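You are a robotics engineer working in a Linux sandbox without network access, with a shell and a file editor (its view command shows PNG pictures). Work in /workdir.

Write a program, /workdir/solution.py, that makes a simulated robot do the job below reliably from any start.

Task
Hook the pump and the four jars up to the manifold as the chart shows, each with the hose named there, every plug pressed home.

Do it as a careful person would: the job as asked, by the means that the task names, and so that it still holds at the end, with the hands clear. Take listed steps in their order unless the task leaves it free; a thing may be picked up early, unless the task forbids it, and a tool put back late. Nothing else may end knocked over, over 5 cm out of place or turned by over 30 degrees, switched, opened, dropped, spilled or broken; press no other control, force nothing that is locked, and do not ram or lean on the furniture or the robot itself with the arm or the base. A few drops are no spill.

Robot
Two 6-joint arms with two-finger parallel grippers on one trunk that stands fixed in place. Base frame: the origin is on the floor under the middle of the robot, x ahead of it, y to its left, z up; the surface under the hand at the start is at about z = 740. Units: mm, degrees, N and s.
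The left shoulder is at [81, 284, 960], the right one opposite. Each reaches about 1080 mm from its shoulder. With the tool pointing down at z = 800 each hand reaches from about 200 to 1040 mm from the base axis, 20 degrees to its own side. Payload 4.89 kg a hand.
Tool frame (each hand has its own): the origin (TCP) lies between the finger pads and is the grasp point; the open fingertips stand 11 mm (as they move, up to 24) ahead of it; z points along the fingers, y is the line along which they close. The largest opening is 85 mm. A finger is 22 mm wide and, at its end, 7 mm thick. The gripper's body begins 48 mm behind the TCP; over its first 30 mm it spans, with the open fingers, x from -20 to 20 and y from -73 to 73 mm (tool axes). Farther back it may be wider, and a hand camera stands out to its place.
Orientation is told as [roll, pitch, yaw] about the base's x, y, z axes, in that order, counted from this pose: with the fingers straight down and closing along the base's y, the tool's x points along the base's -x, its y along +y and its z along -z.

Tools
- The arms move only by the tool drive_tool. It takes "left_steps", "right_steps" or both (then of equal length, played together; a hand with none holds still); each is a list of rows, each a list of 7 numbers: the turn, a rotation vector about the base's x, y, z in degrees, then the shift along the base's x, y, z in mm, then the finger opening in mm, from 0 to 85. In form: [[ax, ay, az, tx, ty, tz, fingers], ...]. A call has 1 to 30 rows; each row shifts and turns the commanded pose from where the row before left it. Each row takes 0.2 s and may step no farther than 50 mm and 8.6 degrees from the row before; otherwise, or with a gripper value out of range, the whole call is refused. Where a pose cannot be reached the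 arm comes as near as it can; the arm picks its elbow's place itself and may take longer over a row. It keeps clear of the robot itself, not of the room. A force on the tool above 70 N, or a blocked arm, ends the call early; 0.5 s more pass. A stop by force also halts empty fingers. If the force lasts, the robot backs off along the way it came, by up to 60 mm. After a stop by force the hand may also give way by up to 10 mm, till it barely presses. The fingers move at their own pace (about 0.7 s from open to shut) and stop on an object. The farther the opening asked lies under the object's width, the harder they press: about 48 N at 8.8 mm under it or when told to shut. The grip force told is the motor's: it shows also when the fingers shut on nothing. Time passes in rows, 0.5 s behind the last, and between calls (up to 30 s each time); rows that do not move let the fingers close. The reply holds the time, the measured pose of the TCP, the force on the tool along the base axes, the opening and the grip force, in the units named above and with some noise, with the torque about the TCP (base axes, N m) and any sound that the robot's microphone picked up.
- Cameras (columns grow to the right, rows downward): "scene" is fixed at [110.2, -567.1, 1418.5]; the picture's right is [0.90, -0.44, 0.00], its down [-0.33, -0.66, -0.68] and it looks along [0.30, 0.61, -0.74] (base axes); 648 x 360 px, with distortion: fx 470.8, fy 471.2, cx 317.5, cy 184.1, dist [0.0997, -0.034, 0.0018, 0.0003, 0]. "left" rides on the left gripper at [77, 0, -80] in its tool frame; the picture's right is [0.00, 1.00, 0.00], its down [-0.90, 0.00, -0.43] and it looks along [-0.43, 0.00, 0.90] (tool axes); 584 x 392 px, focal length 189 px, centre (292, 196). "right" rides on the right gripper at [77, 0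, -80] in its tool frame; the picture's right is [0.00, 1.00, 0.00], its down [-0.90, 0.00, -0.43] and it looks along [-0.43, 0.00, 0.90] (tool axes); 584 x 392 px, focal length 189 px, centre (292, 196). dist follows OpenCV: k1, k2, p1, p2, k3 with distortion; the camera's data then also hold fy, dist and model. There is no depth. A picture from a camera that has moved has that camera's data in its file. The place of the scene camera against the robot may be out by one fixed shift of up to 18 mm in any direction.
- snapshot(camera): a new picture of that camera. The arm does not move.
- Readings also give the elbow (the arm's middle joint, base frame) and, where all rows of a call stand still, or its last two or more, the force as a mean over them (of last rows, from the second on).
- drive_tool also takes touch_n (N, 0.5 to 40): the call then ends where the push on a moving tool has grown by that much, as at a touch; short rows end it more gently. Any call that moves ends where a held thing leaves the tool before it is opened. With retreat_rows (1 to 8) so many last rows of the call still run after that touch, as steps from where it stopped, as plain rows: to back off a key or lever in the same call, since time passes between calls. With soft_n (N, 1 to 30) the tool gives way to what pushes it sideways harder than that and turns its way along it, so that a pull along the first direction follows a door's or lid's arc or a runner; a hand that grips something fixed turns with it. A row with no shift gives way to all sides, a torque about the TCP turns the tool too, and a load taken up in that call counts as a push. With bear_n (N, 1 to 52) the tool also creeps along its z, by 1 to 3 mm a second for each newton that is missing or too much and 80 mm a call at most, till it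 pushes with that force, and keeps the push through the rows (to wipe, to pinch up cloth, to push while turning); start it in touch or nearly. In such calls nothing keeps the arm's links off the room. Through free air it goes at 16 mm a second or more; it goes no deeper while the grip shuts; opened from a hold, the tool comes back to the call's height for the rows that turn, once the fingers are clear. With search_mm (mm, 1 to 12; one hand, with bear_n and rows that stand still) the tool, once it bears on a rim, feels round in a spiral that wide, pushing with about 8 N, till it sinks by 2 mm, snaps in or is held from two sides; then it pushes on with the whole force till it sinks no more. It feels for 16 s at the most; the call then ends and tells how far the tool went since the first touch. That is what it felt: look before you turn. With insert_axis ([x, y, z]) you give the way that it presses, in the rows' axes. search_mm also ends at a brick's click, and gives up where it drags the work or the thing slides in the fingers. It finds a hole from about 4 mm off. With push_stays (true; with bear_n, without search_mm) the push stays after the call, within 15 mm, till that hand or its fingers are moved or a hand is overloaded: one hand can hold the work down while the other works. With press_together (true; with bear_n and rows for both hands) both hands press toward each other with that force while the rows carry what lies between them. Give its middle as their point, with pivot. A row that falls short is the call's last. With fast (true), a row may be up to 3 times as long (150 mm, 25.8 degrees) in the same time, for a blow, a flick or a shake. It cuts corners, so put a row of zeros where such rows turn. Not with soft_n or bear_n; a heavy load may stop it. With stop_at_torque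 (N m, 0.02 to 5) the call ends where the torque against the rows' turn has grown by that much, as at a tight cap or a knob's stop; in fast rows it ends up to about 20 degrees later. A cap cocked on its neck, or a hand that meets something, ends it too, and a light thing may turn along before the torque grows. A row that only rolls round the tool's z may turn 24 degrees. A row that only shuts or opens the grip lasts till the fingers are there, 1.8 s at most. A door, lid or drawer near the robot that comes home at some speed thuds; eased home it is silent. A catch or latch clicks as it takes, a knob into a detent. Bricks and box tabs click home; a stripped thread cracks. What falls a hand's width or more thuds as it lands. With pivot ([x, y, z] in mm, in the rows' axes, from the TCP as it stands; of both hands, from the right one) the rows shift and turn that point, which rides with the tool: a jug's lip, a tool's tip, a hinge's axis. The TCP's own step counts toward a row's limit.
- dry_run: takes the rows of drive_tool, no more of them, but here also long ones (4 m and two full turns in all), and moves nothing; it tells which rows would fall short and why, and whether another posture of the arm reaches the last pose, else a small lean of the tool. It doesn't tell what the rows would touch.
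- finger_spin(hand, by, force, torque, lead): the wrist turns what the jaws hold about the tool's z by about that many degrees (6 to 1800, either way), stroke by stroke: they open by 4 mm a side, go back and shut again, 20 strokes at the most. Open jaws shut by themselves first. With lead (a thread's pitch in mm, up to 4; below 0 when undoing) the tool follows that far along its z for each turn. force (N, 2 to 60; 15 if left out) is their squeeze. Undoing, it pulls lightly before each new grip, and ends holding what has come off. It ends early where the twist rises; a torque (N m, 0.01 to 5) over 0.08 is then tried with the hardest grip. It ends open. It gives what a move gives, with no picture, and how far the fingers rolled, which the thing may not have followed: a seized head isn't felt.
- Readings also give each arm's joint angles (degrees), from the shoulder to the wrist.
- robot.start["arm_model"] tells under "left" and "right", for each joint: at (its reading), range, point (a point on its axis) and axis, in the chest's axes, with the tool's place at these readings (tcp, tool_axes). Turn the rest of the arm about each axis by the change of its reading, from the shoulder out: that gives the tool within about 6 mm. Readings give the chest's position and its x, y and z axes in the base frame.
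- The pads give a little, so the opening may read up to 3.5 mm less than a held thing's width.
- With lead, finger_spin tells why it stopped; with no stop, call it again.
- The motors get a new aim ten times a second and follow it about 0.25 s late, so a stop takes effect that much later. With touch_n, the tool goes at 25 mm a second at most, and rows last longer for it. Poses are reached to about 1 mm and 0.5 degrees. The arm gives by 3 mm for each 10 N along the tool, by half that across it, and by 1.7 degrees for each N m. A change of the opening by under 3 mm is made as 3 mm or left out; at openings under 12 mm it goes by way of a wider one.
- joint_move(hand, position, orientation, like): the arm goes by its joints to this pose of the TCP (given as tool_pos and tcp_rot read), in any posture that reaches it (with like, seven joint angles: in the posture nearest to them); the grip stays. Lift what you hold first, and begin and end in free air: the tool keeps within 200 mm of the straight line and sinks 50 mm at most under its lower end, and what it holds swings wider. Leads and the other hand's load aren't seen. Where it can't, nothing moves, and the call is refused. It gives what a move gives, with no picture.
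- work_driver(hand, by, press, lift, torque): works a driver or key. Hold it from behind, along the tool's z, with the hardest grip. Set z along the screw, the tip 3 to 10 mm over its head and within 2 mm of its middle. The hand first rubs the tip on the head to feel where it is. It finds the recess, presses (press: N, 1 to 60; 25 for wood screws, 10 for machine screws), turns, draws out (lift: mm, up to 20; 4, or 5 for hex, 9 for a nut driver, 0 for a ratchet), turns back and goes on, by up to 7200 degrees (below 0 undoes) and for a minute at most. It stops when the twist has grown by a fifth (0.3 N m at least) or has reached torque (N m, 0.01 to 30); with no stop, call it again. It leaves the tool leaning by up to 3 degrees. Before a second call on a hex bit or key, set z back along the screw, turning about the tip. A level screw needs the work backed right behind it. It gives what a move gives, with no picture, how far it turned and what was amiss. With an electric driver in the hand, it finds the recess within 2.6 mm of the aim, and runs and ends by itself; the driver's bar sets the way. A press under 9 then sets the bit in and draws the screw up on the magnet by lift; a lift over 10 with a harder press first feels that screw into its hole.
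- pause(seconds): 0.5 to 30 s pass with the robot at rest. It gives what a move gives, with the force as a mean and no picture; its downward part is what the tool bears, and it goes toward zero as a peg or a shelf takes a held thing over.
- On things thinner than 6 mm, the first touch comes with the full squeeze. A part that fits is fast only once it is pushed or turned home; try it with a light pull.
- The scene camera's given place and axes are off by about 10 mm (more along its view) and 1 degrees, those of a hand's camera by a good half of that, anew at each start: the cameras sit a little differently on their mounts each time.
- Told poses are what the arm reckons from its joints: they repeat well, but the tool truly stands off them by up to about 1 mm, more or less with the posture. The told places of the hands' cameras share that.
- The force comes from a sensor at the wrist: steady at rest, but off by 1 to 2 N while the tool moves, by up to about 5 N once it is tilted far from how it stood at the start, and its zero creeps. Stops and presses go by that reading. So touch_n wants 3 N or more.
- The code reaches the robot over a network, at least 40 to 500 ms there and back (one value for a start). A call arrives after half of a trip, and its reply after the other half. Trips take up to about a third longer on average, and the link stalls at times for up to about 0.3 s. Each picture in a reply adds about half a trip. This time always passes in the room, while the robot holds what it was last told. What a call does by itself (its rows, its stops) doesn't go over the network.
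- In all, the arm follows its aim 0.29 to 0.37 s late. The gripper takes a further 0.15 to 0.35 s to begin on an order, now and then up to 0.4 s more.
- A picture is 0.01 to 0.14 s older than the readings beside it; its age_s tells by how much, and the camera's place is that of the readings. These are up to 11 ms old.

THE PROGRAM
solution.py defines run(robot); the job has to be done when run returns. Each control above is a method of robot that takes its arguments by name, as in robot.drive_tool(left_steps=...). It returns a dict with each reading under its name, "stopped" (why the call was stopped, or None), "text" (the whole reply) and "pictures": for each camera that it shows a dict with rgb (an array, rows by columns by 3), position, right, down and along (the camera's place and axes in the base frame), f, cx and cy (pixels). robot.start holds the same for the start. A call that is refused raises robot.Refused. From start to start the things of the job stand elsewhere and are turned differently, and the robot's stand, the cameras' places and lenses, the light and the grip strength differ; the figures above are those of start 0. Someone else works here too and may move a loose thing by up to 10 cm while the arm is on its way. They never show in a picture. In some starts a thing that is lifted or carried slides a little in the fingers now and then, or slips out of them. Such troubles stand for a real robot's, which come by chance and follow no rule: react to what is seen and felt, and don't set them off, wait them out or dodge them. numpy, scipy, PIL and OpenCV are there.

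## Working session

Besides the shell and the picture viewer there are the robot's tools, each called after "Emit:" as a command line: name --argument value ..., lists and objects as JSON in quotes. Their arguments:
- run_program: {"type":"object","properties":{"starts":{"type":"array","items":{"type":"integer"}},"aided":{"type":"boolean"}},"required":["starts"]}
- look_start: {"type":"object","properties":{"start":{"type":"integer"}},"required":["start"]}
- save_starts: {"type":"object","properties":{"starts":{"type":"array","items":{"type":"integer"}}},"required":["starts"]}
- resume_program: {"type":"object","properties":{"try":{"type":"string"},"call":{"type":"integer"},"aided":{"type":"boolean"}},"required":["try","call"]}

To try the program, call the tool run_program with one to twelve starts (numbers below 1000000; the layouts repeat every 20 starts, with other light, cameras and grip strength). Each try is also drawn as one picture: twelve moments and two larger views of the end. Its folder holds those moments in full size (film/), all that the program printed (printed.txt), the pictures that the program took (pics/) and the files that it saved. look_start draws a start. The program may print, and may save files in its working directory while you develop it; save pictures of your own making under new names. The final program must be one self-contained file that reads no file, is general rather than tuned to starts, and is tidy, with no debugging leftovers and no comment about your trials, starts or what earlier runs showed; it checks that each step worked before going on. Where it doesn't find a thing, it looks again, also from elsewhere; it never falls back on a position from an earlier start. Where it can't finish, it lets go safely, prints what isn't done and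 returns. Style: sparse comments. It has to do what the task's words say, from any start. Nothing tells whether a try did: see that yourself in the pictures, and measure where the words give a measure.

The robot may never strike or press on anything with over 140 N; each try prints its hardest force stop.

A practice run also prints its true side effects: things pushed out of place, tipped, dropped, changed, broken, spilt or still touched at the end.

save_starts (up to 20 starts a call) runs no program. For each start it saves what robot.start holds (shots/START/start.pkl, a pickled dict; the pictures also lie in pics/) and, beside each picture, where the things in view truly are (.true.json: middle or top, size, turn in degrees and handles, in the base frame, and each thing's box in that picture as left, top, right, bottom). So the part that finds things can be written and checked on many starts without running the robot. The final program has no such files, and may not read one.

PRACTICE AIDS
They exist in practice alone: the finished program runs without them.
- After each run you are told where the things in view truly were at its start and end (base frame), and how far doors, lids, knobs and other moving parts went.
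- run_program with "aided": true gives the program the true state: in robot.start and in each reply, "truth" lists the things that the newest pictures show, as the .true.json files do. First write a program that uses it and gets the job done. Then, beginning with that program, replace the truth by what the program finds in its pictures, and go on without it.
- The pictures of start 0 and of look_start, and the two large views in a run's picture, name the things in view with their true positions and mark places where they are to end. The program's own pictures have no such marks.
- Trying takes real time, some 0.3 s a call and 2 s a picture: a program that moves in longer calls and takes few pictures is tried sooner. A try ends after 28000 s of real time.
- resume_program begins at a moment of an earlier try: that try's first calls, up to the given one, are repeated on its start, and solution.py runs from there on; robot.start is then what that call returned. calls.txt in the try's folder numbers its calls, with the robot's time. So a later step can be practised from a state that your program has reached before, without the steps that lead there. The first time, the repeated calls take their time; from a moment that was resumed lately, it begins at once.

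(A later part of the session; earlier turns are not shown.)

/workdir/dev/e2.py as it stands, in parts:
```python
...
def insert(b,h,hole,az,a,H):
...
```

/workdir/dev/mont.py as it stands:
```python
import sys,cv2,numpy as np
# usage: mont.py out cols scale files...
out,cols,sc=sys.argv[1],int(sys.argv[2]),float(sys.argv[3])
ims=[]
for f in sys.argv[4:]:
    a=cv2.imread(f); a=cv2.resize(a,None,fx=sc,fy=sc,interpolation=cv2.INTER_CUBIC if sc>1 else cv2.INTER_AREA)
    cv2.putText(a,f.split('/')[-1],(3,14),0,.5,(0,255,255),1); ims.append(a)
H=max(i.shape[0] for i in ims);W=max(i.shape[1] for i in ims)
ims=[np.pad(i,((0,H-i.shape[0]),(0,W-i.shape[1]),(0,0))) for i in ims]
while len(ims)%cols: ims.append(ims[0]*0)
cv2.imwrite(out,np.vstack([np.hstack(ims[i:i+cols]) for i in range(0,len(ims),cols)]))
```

```bash
cd /workdir; head -46 runs/004_start0/printed.txt | cut -c1-130; python3 dev/mont.py /tmp/a.png 2 1.2 $(ls runs/004_start0/pics/*_right.png | tail -n 2)
```

```text
24.4 right [364.2, 101.5, 822.5] [-0.1, -40.2, 24.0] F [-0.1, 0.1, -0.3] op 18.5 None []
    [-0.36, 0.0, -0.94] [-0.02, 0.02, 0.01] []
26.1 right [364.1, 101.5, 822.5] [-0.1, -40.4, 24.0] F [0.2, 0.1, 2.6] op 18.5 None []
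    [0.06, 0.03, 2.33] [0.02, -0.06, 0.0] []
27.6 right [364.0, 101.4, 822.4] [0.0, -40.5, 24.0] F [0.3, -0.3, 4.7] op 18.5 None []
    [0.08, -0.23, 4.86] [0.04, -0.09, 0.01] []
29.2 right [363.9, 101.4, 822.4] [0.0, -40.6, 24.0] F [-0.2, -0.6, 6.9] op 18.5 None []
    [-0.1, -0.59, 6.9] [0.02, -0.14, -0.01] []
30.8 right [363.9, 101.4, 822.4] [0.0, -40.7, 23.9] F [-0.2, -0.7, 8.7] op 18.5 None []
    [-0.32, -0.99, 8.91] [0.01, -0.16, -0.03] []
32.3 right [363.8, 101.4, 822.2] [0.0, -40.8, 23.9] F [-0.4, -1.3, 10.7] op 18.5 None []
    [-0.52, -1.37, 10.63] [0.02, -0.16, -0.01] []
33.9 right [363.5, 101.5, 820.2] [0.0, -40.7, 23.9] F [-0.5, -1.7, 8.5] op 18.5 None []
    [-0.31, -1.33, 9.46] [0.08, -0.15, 0.02] []
35.6 right [363.4, 101.5, 820.2] [0.0, -40.8, 23.9] F [-0.7, -1.7, 10.1] op 18.5 None []
    [-0.84, -1.89, 10.24] [0.05, -0.19, 0.0] []
37.2 right [363.4, 101.5, 819.8] [0.0, -40.9, 23.9] F [-0.7, -2.1, 11.4] op 18.5 None []
    [-0.87, -2.08, 11.61] [0.07, -0.19, 0.03] []
38.8 right [363.4, 101.5, 819.7] [0.0, -40.9, 23.9] F [-1.1, -2.0, 12.4] op 18.5 None []
    [-0.89, -2.12, 12.41] [0.04, -0.22, -0.01] []
40.4 right [363.6, 101.3, 819.6] [0.0, -41.0, 23.9] F [-1.3, -1.9, 14.8] op 18.5 None []
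    [-1.11, -2.4, 14.59] [0.02, -0.23, -0.04] []
41.9 right [363.6, 101.2, 819.2] [0.0, -41.1, 23.8] F [-1.0, -2.9, 16.1] op 18.5 None []
    [-1.09, -2.51, 16.0] [0.12, -0.23, 0.04] []
43.5 right [363.5, 101.2, 819.1] [0.0, -41.3, 23.8] F [-1.2, -2.8, 19.0] op 18.5 None []
    [-1.41, -2.91, 19.02] [0.1, -0.28, 0.01] []
45.1 right [363.1, 101.7, 818.7] [0.1, -41.4, 23.8] F [-1.1, -2.9, 20.4] op 18.5 None []
    [-1.36, -2.88, 20.49] [0.1, -0.31, 0.01] []
46.7 right [363.3, 101.6, 818.7] [0.2, -41.3, 23.8] F [-3.1, -2.6, 21.5] op 18.5 None []
    [-3.02, -2.37, 21.74] [0.15, -0.25, 0.04] []
48.3 right [363.1, 101.7, 818.6] [0.1, -41.5, 23.7] F [-1.3, -3.3, 23.7] op 18.5 None []
    [-1.65, -3.1, 23.57] [0.09, -0.26, 0.03] []
49.8 right [363.4, 101.3, 817.8] [0.3, -41.5, 23.7] F [-3.2, -2.6, 24.6] op 18.5 None []
    [-3.4, -2.71, 24.73] [0.11, -0.26, 0.01] []
51.4 right [363.3, 101.4, 817.8] [0.1, -41.6, 23.7] F [-1.9, -3.2, 25.8] op 18.5 None []
    [-2.0, -3.46, 25.84] [0.08, -0.35, -0.02] []
53.0 right [363.3, 101.3, 817.7] [0.3, -41.7, 23.7] F [-3.8, -3.1, 28.3] op 18.5 None []
    [-3.86, -3.19, 28.21] [0.1, -0.29, 0.0] []
54.6 right [363.2, 101.3, 817.6] [0.2, -41.9, 23.7] F [-2.7, -3.7, 30.6] op 18.5 None []
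    [-2.43, -3.74, 30.43] [0.07, -0.42, -0.06] []
56.2 right [363.7, 101.4, 813.3] [0.1, -41.5, 23.8] F [-1.1, -2.5, 24.6] op 18.5 None []
    [-1.82, -2.27, 25.63] [0.02, -0.33, -0.03] [('heard', 'snap')]
57.7 right [363.7, 101.5, 813.3] [0.1, -41.6, 23.8] F [-1.4, -2.9, 26.5] op 18.5 None []
    [-1.32, -2.94, 26.31] [0.0, -0.29, -0.03] []
time: 57.7
left_tool_pos: [519.6, 354.8, 1005.9]
```

View /tmp/a.png

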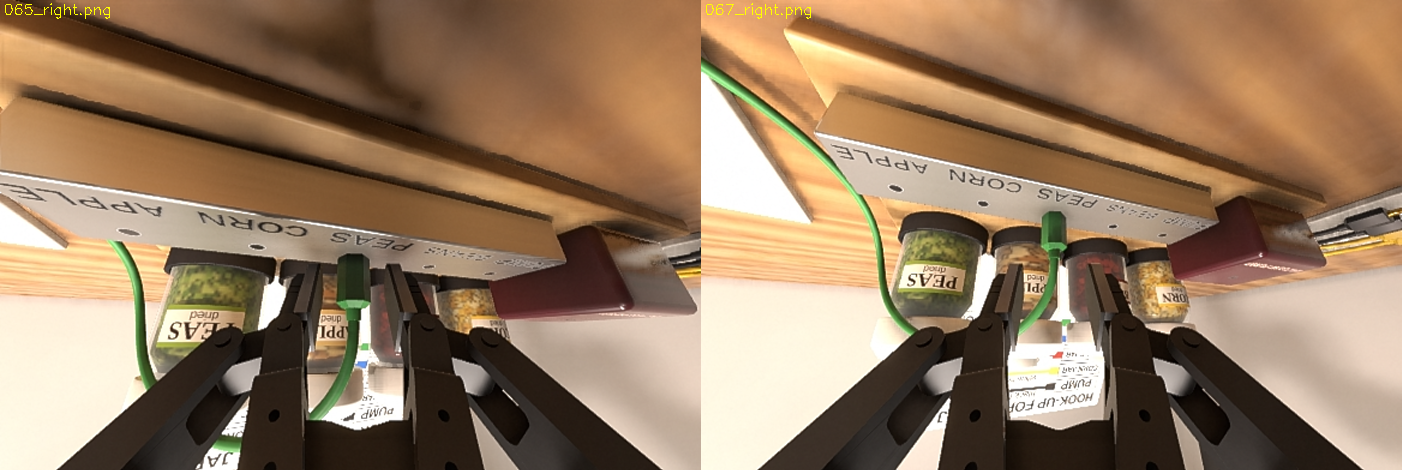

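```bash
cd /workdir; cat > dev/p1_geo.py <<'EOF'
"""Connects the pump and the four jars to the manifold with the five hoses."""
import itertools

import cv2
import numpy as np
from scipy import ndimage
from scipy.optimize import least_squares
from scipy.spatial.transform import Rotation

HANDS = ("left", "right")
UP = np.array([0.0, 0.0, 1.0])
TOOL_DOWN = np.diag([-1.0, 1.0, -1.0])
CAMERA_IN_TOOL = np.array([77.0, 0.0, -80.0])
TABLE_Z = 740.0

# The station's frame: origin on the table under its middle, x toward the jars, y to the left.
PORTS = {
    "PUMP port": (-63.7, 45.2, 44.0), "BEANS port": (-63.7, -6.8, 44.0),
    "PEAS port": (-63.7, -58.8, 44.0), "CORN port": (-63.7, -110.8, 44.0),
    "APPLE port": (-63.7, -162.8, 44.0), "pump": (-53.0, 140.0, 72.0),
    "corn jar": (61.3, 144.0, 156.0), "beans jar": (61.3, 48.0, 156.0),
    "apple jar": (61.3, -48.0, 156.0), "peas jar": (61.3, -144.0, 156.0),
}
JARS = [name for name in PORTS if name.endswith("jar")]
MANIFOLD = [name for name in PORTS if name.endswith("port")]
STATION_BOXES = [((-120, -200, 0), (120, 200, 14)), ((-100, -190, 0), (-48, 72, 44)),
                 ((-102, 98, 0), (-18, 182, 72))]


def unit(v):
    v = np.asarray(v, float)
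    return v / np.linalg.norm(v, axis=-1, keepdims=True)


def wrap(deg):
    return (deg + 180.0) % 360.0 - 180.0


def turn_z(deg):
    return Rotation.from_euler("z", deg, degrees=True).as_matrix()


def tool_axes(yaw, pitch):
    """Pitch above zero swings the fingers toward the camera's side."""
    angles = np.stack(np.broadcast_arrays(pitch, yaw), -1)
    return Rotation.from_euler("yz", angles, degrees=True).as_matrix() @ TOOL_DOWN


def pose_of(pos, yaw, pitch):
    return np.array([*pos, yaw, pitch], float)


def densify(way, step=20.0, turn=5.0):
    out = [np.asarray(way[0], float)]
    for a, b in zip(way[:-1], way[1:]):
        d = b - a
        n = int(np.ceil(max(np.linalg.norm(d[:3]) / step, np.linalg.norm(d[3:]) / turn, 1e-6)))
        out += [a + d * (i + 1) / n for i in range(n)]
    return np.array(out)


def box_distance(points, low, high):
    low, high = np.asarray(low, float), np.asarray(high, float)
    q = np.abs(points - (low + high) / 2) - (high - low) / 2
    return np.linalg.norm(np.maximum(q, 0), axis=-1) + np.minimum(q.max(-1), 0)


def post_distance(points, centre, radius, top):
    side = np.linalg.norm(points[..., :2] - np.asarray(centre)[:2], axis=-1) - radius
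    over = points[..., 2] - top
    return np.hypot(np.maximum(side, 0), np.maximum(over, 0)) + np.minimum(np.maximum(side, over), 0)


def segment_distance(points, a, b):
    d = b - a
    t = np.clip(((points - a) * d).sum(-1) / (d * d).sum(-1), 0, 1)
    return np.linalg.norm(points - a - t[..., None] * d, axis=-1)


class Station:
    def __init__(self, origin, yaw):
        self.origin, self.yaw = np.array(origin, float), float(yaw)
        self.shift = {name: np.zeros(3) for name in PORTS}

    def world(self, local):
        return self.origin + np.asarray(local, float) @ turn_z(self.yaw).T

    def local(self, points):
        return (np.asarray(points, float) - self.origin) @ turn_z(self.yaw)

    def port(self, name):
        return self.world(PORTS[name] + self.shift[name])

    def distance(self, points):
        """Distance to the table, the station, the jars and the room kept for the chart."""
        p = self.local(points)
        d = [p[..., 2]] + [box_distance(p, low, high) for low, high in STATION_BOXES]
        for name in JARS:
            d += [post_distance(p, PORTS[name], 43, 144), post_distance(p, PORTS[name], 15, 156)]
        slope = (125 - p[..., 0]) * 0.93 + p[..., 2] * 0.37
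        d.append(np.maximum.reduce([slope, np.abs(p[..., 1]) - 260, p[..., 2] - 320]))
        return np.minimum.reduce(d)


def gripper_spheres(opening):
    """Rows of x, y, z, radius in the tool's frame; the fingers come first."""
    half = opening / 2
    rows = []
    for s in (-1, 1):
        rows += [(x, s * (half + 3.5), z, 4) for x in (-7.5, 0, 7.5) for z in (20, 12, 4, -4)]
    for s in (-1, 1):
        rows += [(x, s * (half + 9), -16, 10) for x in (-4, 4)]
        rows += [(x, s * (half + 14), -34, 14) for x in (-6, 6)]
        rows += [(0, s * (0.3 * half + 42), -56, 18), (0, s * 42, -76, 22)]
    rows += [(0, 0, -68, 26), (0, 0, -95, 40), (0, 0, -125, 42), (48, 0, -98, 16), (79, 0, -90, 25)]
    return np.array(rows, float)


FINGER_SPHERES = 24


class Arm:
    """Closed-form link places of one arm in its elbow-up posture."""

    def __init__(self, model, chest):
        p = np.array(model["point"]) + chest
        across = unit(model["axis"][1])
        self.base = p[0]
        self.upper_offset, self.fore_offset, self.wrist_offset = ((p[i] - p[0]) @ across for i in (1, 4, 5))
        flat = lambda v: np.linalg.norm(v - (v @ across) * across)
        self.upper, self.fore = flat(p[3] - p[1]), flat(p[4] - p[3])
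        tcp = np.array(model["tcp"]) + chest
        along = np.array(model["tool_axes"]) @ UP
        self.wrist_back = abs((tcp - p[5]) @ along)
        self.wrist_link = np.linalg.norm(tcp - p[5] - ((tcp - p[5]) @ along) * along)

    def spheres(self, poses, opening):
        """Centres and radii along the hand and arm, and the margin (mm) to the arm's own limits."""
        axes = tool_axes(poses[:, 3], poses[:, 4])
        z = axes[:, :, 2]
        wrist = poses[:, :3] - self.wrist_back * z
        rel = wrist - self.base
        reach = np.hypot(rel[:, 0], rel[:, 1])
        pan = np.arctan2(rel[:, 1], rel[:, 0]) - np.arcsin(np.clip(self.wrist_offset / reach, -1, 1))
        ahead = np.stack([np.cos(pan), np.sin(pan), 0 * pan], -1)
        across = np.cross(UP, ahead)
        link = unit(np.cross(z, across))
        knee = wrist - self.wrist_link * link
        fore_end = knee + (self.fore_offset - self.wrist_offset) * across
        x, h = ((knee - self.base) * ahead).sum(-1), knee[:, 2] - self.base[2]
        span = np.hypot(x, h)
        lift = np.arctan2(h, x) + np.arccos(np.clip(
            (self.upper ** 2 + span ** 2 - self.fore ** 2) / (2 * self.upper * span), -1, 1))
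        elbow = self.base + self.upper * (np.cos(lift)[:, None] * ahead + np.sin(lift)[:, None] * UP)
        fore_start = elbow + self.fore_offset * across
        side = np.sign(self.wrist_offset) * across
        parts = [(wrist + 70 * z, 44), (wrist + 35 * z, 44), (wrist, 46), (wrist - 25 * z, 44),
                 (wrist - 50 * link, 44), (knee, 46), (knee - 20 * link, 44), (knee - 60 * side, 44),
                 (fore_end, 46), (fore_end - 25 * side, 44)]
        parts += [(fore_end + t * (fore_start - fore_end), 42) for t in (0.15, 0.3, 0.45)]
        grip = gripper_spheres(opening)
        centres = np.concatenate([poses[:, None, :3] + np.einsum("nij,kj->nki", axes, grip[:, :3]),
                                  np.stack([c for c, _ in parts], 1)], 1)
        radii = np.concatenate([grip[:, 3], [r for _, r in parts]])

        shoulder = (self.base + self.upper_offset * across)[:, None]
        base = np.broadcast_to(self.base, shoulder.shape)
        near, size = centres[:, FINGER_SPHERES:-3], radii[FINGER_SPHERES:-3]
        own = np.minimum.reduce([
            segment_distance(near, shoulder, (elbow + self.upper_offset * across)[:, None]) - 52,
            segment_distance(near, base, shoulder + 20 * side[:, None]) - 62,
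            segment_distance(near, base + 20 * UP, base - 160 * UP) - 62]) - size
        roll = np.degrees(np.arctan2(-(axes[:, :, 1] * link).sum(-1),
                                     (axes[:, :, 1] * np.cross(link, z)).sum(-1)))
        margin = np.minimum.reduce([own.min(1), self.upper + self.fore - 4 - span, span - 125,
                                    reach - abs(self.wrist_offset) - 25, 2 * (168 - np.abs(roll))])
        return centres, radii, margin
EOF
cat > dev/t_kin.py <<'EOF'
import sys,pickle,json; sys.path.insert(0,'dev')
from p1_geo import *
d=pickle.load(open('shots/0/start.pkl','rb'))
A={h:Arm(d['arm_model'][h],np.array(d['chest position'])) for h in HANDS}
print(vars(A['left']),vars(A['right']))
for t in np.linspace(0,1,11):
    p=np.array([[379,480-150*t,900,0,-45*t]]); print(t,A['left'].spheres(p,85)[2])
for y in (-170,-90,0,90,170): print(y,A['right'].spheres(np.array([[553,-92,1048,y,0.]]),85)[2])
EOF
python3 dev/t_kin.py
```

```text
{'base': array([ 60.2, 420. , 959.9]), 'upper_offset': np.float64(-138.00709990010665), 'fore_offset': np.float64(-7.02035806437839), 'wrist_offset': np.float64(-134.01093438783647), 'upper': np.float64(424.99089586098677), 'fore': np.float64(391.98636081692365), 'wrist_back': np.float64(242.11069999999992), 'wrist_link': np.float64(99.92143109736993)} {'base': array([  60.2, -420. ,  959.9]), 'upper_offset': np.float64(138.00322451582966), 'fore_offset': np.float64(6.982786192289093), 'wrist_offset': np.float64(133.9724285817448), 'upper': np.float64(424.948079310787), 'fore': np.float64(391.96292762943784), 'wrist_back': np.float64(241.95667), 'wrist_link': np.float64(100.19837854825266)}
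0.0 [125.8231979]
0.1 [107.97279425]
0.2 [89.41819907]
0.30000000000000004 [70.23264418]
0.4 [50.49354135]
0.5 [30.27968199]
0.6000000000000001 [9.67085227]
0.7000000000000001 [-11.23425306]
0.8 [-32.21448643]
0.9 [-52.46569476]
1.0 [-69.60077539]
-170 [-2.86606665]
-90 [114.86606665]
0 [233.33171047]
90 [197.13393335]
170 [37.13393335]
```

```bash
cd /workdir; sed -i 's/np.minimum.reduce(\[own.min(1), /np.minimum.reduce([own.min(1) - 30, /' dev/p1_geo.py
cat > dev/p2_hand.py <<'EOF'


class Trouble(Exception):
    pass


class View:
    """A hand camera's picture; `fix` is the camera's error on its mount (shift in mm, turn in degrees)."""

    def __init__(self, picture, pose, opening, fix):
        self.rgb = np.asarray(picture["rgb"])
        self.pose, self.opening = pose, opening
        self.f = float(picture["f"])
        self.centre = np.array([picture["cx"], picture["cy"]], float) - 0.5
        self.told_axes = np.array([picture["right"], picture["down"], picture["along"]], float)
        self.told_eye = np.array(picture["position"], float)
        self.correct(fix)

    def correct(self, fix):
        self.eye = self.told_eye + fix[:3] @ self.told_axes
        self.axes = Rotation.from_rotvec(fix[3:], degrees=True).as_matrix() @ self.told_axes

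    def depth(self, points):
        return (points - self.eye) @ self.axes[2]

    def project(self, points):
        q = (points - self.eye) @ self.axes.T
        return self.centre + self.f * q[..., :2] / np.maximum(q[..., 2:], 1e-3)

    def rays(self, pixels):
        q = (np.asarray(pixels, float) - self.centre) / self.f
        return unit(np.concatenate([q, np.ones_like(q[..., :1])], -1) @ self.axes)

    def on_level(self, pixel, z):
        ray = self.rays(pixel)
        return self.eye + ray * (z - self.eye[2]) / ray[2]

    def sample(self, image, points, outside=0.0):
        uv = self.project(points).astype(np.float32)
        flat = uv.reshape(-1, 2)
        flat = np.pad(flat, ((0, -len(flat) % 1024), (0, 0))).reshape(-1, 1024, 2)
        got = cv2.remap(image, flat, None, cv2.INTER_LINEAR, borderValue=[outside] * 3)
        return got.reshape(-1, *image.shape[2:])[:uv.size // 2].reshape(uv.shape[:-1] + image.shape[2:])

    def free(self):
        """1 where the gripper doesn't hide the room."""
        mask = np.ones(self.rgb.shape[:2], np.uint8)
        axes = tool_axes(*self.pose[3:])
        half = self.opening / 2
        tip = 25.0 - 12.0 * (self.opening / 85) ** 2
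        parts = [[(x, y, z) for x in (-38, 38) for y in (-45, 45) for z in (-48, -80) if x < 0 or z < -50]
                 + [(22, -45, -46), (22, 45, -46)]]
        for s in (-1, 1):
            parts.append([(x, s * (half + y), z) for x in (-12, 12) for y in (-0.5, 9) for z in (tip, tip - 40)])
            parts.append([(x, s * (half + y), tip - 36) for x in (-15, 15) for y in (-3, 22)]
                         + [(x, s * y, -68) for x in (-21, 21) for y in (4, 68 + 0.2 * half)])
        for corners in parts:
            uv = self.project(self.pose[:3] + np.array(corners, float) @ axes.T)
            cv2.fillConvexPoly(mask, cv2.convexHull(np.round(uv).astype(np.int32)), 0)
        return mask.astype(np.float32)


class Hand:
    def __init__(self, robot, name):
        self.robot, self.name = robot, name
        self.arm = Arm(robot.start["arm_model"][name], np.array(robot.start["chest position"], float))
        self.reply = robot.start
        self.opening = min(85.0, self.read("opening"))
        self.fix = np.zeros(6)

    def read(self, what):
        return self.reply[f"{self.name}_{what}"]

    def axes(self):
        return Rotation.from_euler("xyz", self.read("tcp_rot"), degrees=True).as_matrix() @ TOOL_DOWN

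    def unwind(self, pose):
        """The same pose with its yaw in the range of the last joint."""
        rel = pose[:2] - self.arm.base[:2]
        middle = np.degrees(np.arctan2(rel[1], rel[0])) - 15 * np.sign(self.arm.wrist_offset)
        return pose_of(pose[:3], middle + wrap(pose[3] - middle), pose[4])

    def pose(self):
        _, pitch, yaw = self.read("tcp_rot")
        return self.unwind(pose_of(self.read("tool_pos"), yaw, pitch))

    def drive(self, rows, **options):
        rows = [[float(v) for v in row] for row in rows]
        self.reply = self.robot.drive_tool(**{f"{self.name}_steps": rows}, **options)
        return self.reply["stopped"]

    def rows_along(self, way, step, turn):
        poses = densify([self.pose()] + list(way), step, turn)
        axes = tool_axes(poses[:, 3], poses[:, 4])
        axes[0] = self.axes()
        turns = Rotation.from_matrix(axes[1:] @ axes[:-1].transpose(0, 2, 1)).as_rotvec(degrees=True)
        return [[*t, *s, self.opening] for t, s in zip(turns, np.diff(poses[:, :3], axis=0))]

    def follow(self, way, step=40.0, turn=7.0, **options):
        """Drives through the poses; tells why it was stopped, if it was."""
        rows = self.rows_along(way, step, turn)
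        for i in range(0, len(rows), 30):
            stopped = self.drive(rows[i:i + 30], **options)
            if stopped:
                return stopped
        return None

    def can_follow(self, way):
        for step, turn in ((60, 12), (120, 24), (250, 45)):
            rows = self.rows_along(way, step, turn)
            if len(rows) <= 30:
                break
        try:
            reply = self.robot.dry_run(**{f"{self.name}_steps": [[float(v) for v in row] for row in rows]})
        except self.robot.Refused:
            return False
        return not any("fall short" in key for key in reply)

    def set_fingers(self, opening):
        self.opening = opening
        self.drive([[0, 0, 0, 0, 0, 0, opening]])

    def look(self):
        picture = self.robot.snapshot(camera=self.name)["pictures"][self.name]
        return View(picture, self.pose(), self.read("opening"), self.fix)

    def room(self, way, station, opening=None):
        """Least clearances along a way: of the fingers, of the rest of the arm, and to the arm's limits."""
        centres, radii, margin = self.arm.spheres(densify(way), opening or self.opening)
        gap = station.distance(centres) - radii
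        return gap[:, :FINGER_SPHERES].min(), gap[:, FINGER_SPHERES:].min(), margin.min()

    def camera_pose(self, eye, yaw, pitch):
        return self.unwind(pose_of(eye - tool_axes(yaw, pitch) @ CAMERA_IN_TOOL, yaw, pitch))
EOF
cat > dev/c1.py <<'EOF'
import pickle
def run(robot):
    H={h:Hand(robot,h) for h in HANDS}; LOG=[]
    def shot(h,tag):
        r=robot.snapshot(camera=h.name); LOG.append(dict(tag=tag,hand=h.name,pic=r['pictures'][h.name],pose=h.pose(),op=h.read('opening'),truth=r['truth'])); return r
    def go(h,p):
        s=h.follow([p]); 
        if s: print('STOP',s)
        e=h.pose()-p
        if np.abs(e).max()>2: print('short',h.name,p.round(),e.round(1))
    L,R=H['left'],H['right']
    park={'left':pose_of([400,700,1120],0,0),'right':pose_of([420,-420,1120],0,0)}
    go(L,park['left'])
    go(R,R.camera_pose(np.array([330,180,1200.]),0,-12)); r=shot(R,'over')
    T={x['name']:x for l in LOG for x in l['truth']}; T.update({x['name']:x for x in robot.start['truth']})
    j=[n for n in JARS if n+' with adapter' in T][0]; x=T[j+' with adapter']
    st=Station([0,0,740],x['yaw']+90); st.origin[:2]=np.array(x['centre'][:2])-st.world(PORTS[j])[:2]
    print('station',st.origin,st.yaw)
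    for h,s in ((R,-1),(L,1)):
        for (ex,ey,ez),yaw,pitch in [((-70,0,340),0,-5),((-60,-110,320),60,-10),((-60,110,320),-60,-10),((-170,0,300),0,-28),((0,s*60,330),-s*90,15)]:
            p=h.camera_pose(st.world([ex,ey,ez]),st.yaw+yaw,pitch)
            m=h.room([h.pose(),p],st); print(h.name,yaw,pitch,np.round(m))
            if min(m)>0: go(h,p); shot(h,'cal')
        for (ex,ey,ez),yaw,pitch in [((-170,s*270,290),0,0),((-150,s*420,290),0,0),((-150,s*270,170),0,10),((-150,s*400,170),0,10)]:
            p=h.camera_pose(st.world([ex,ey,ez]),st.yaw+yaw,pitch)
            m=h.room([h.pose(),p],st); print(h.name,yaw,pitch,np.round(m))
            if min(m)>0: go(h,p); shot(h,'mat')
        go(h,park[h.name])
    pickle.dump(LOG,open('log.pkl','wb'))
EOF
cat dev/p1_geo.py dev/p2_hand.py dev/c1.py > solution.py
```

```text
(no output)
```

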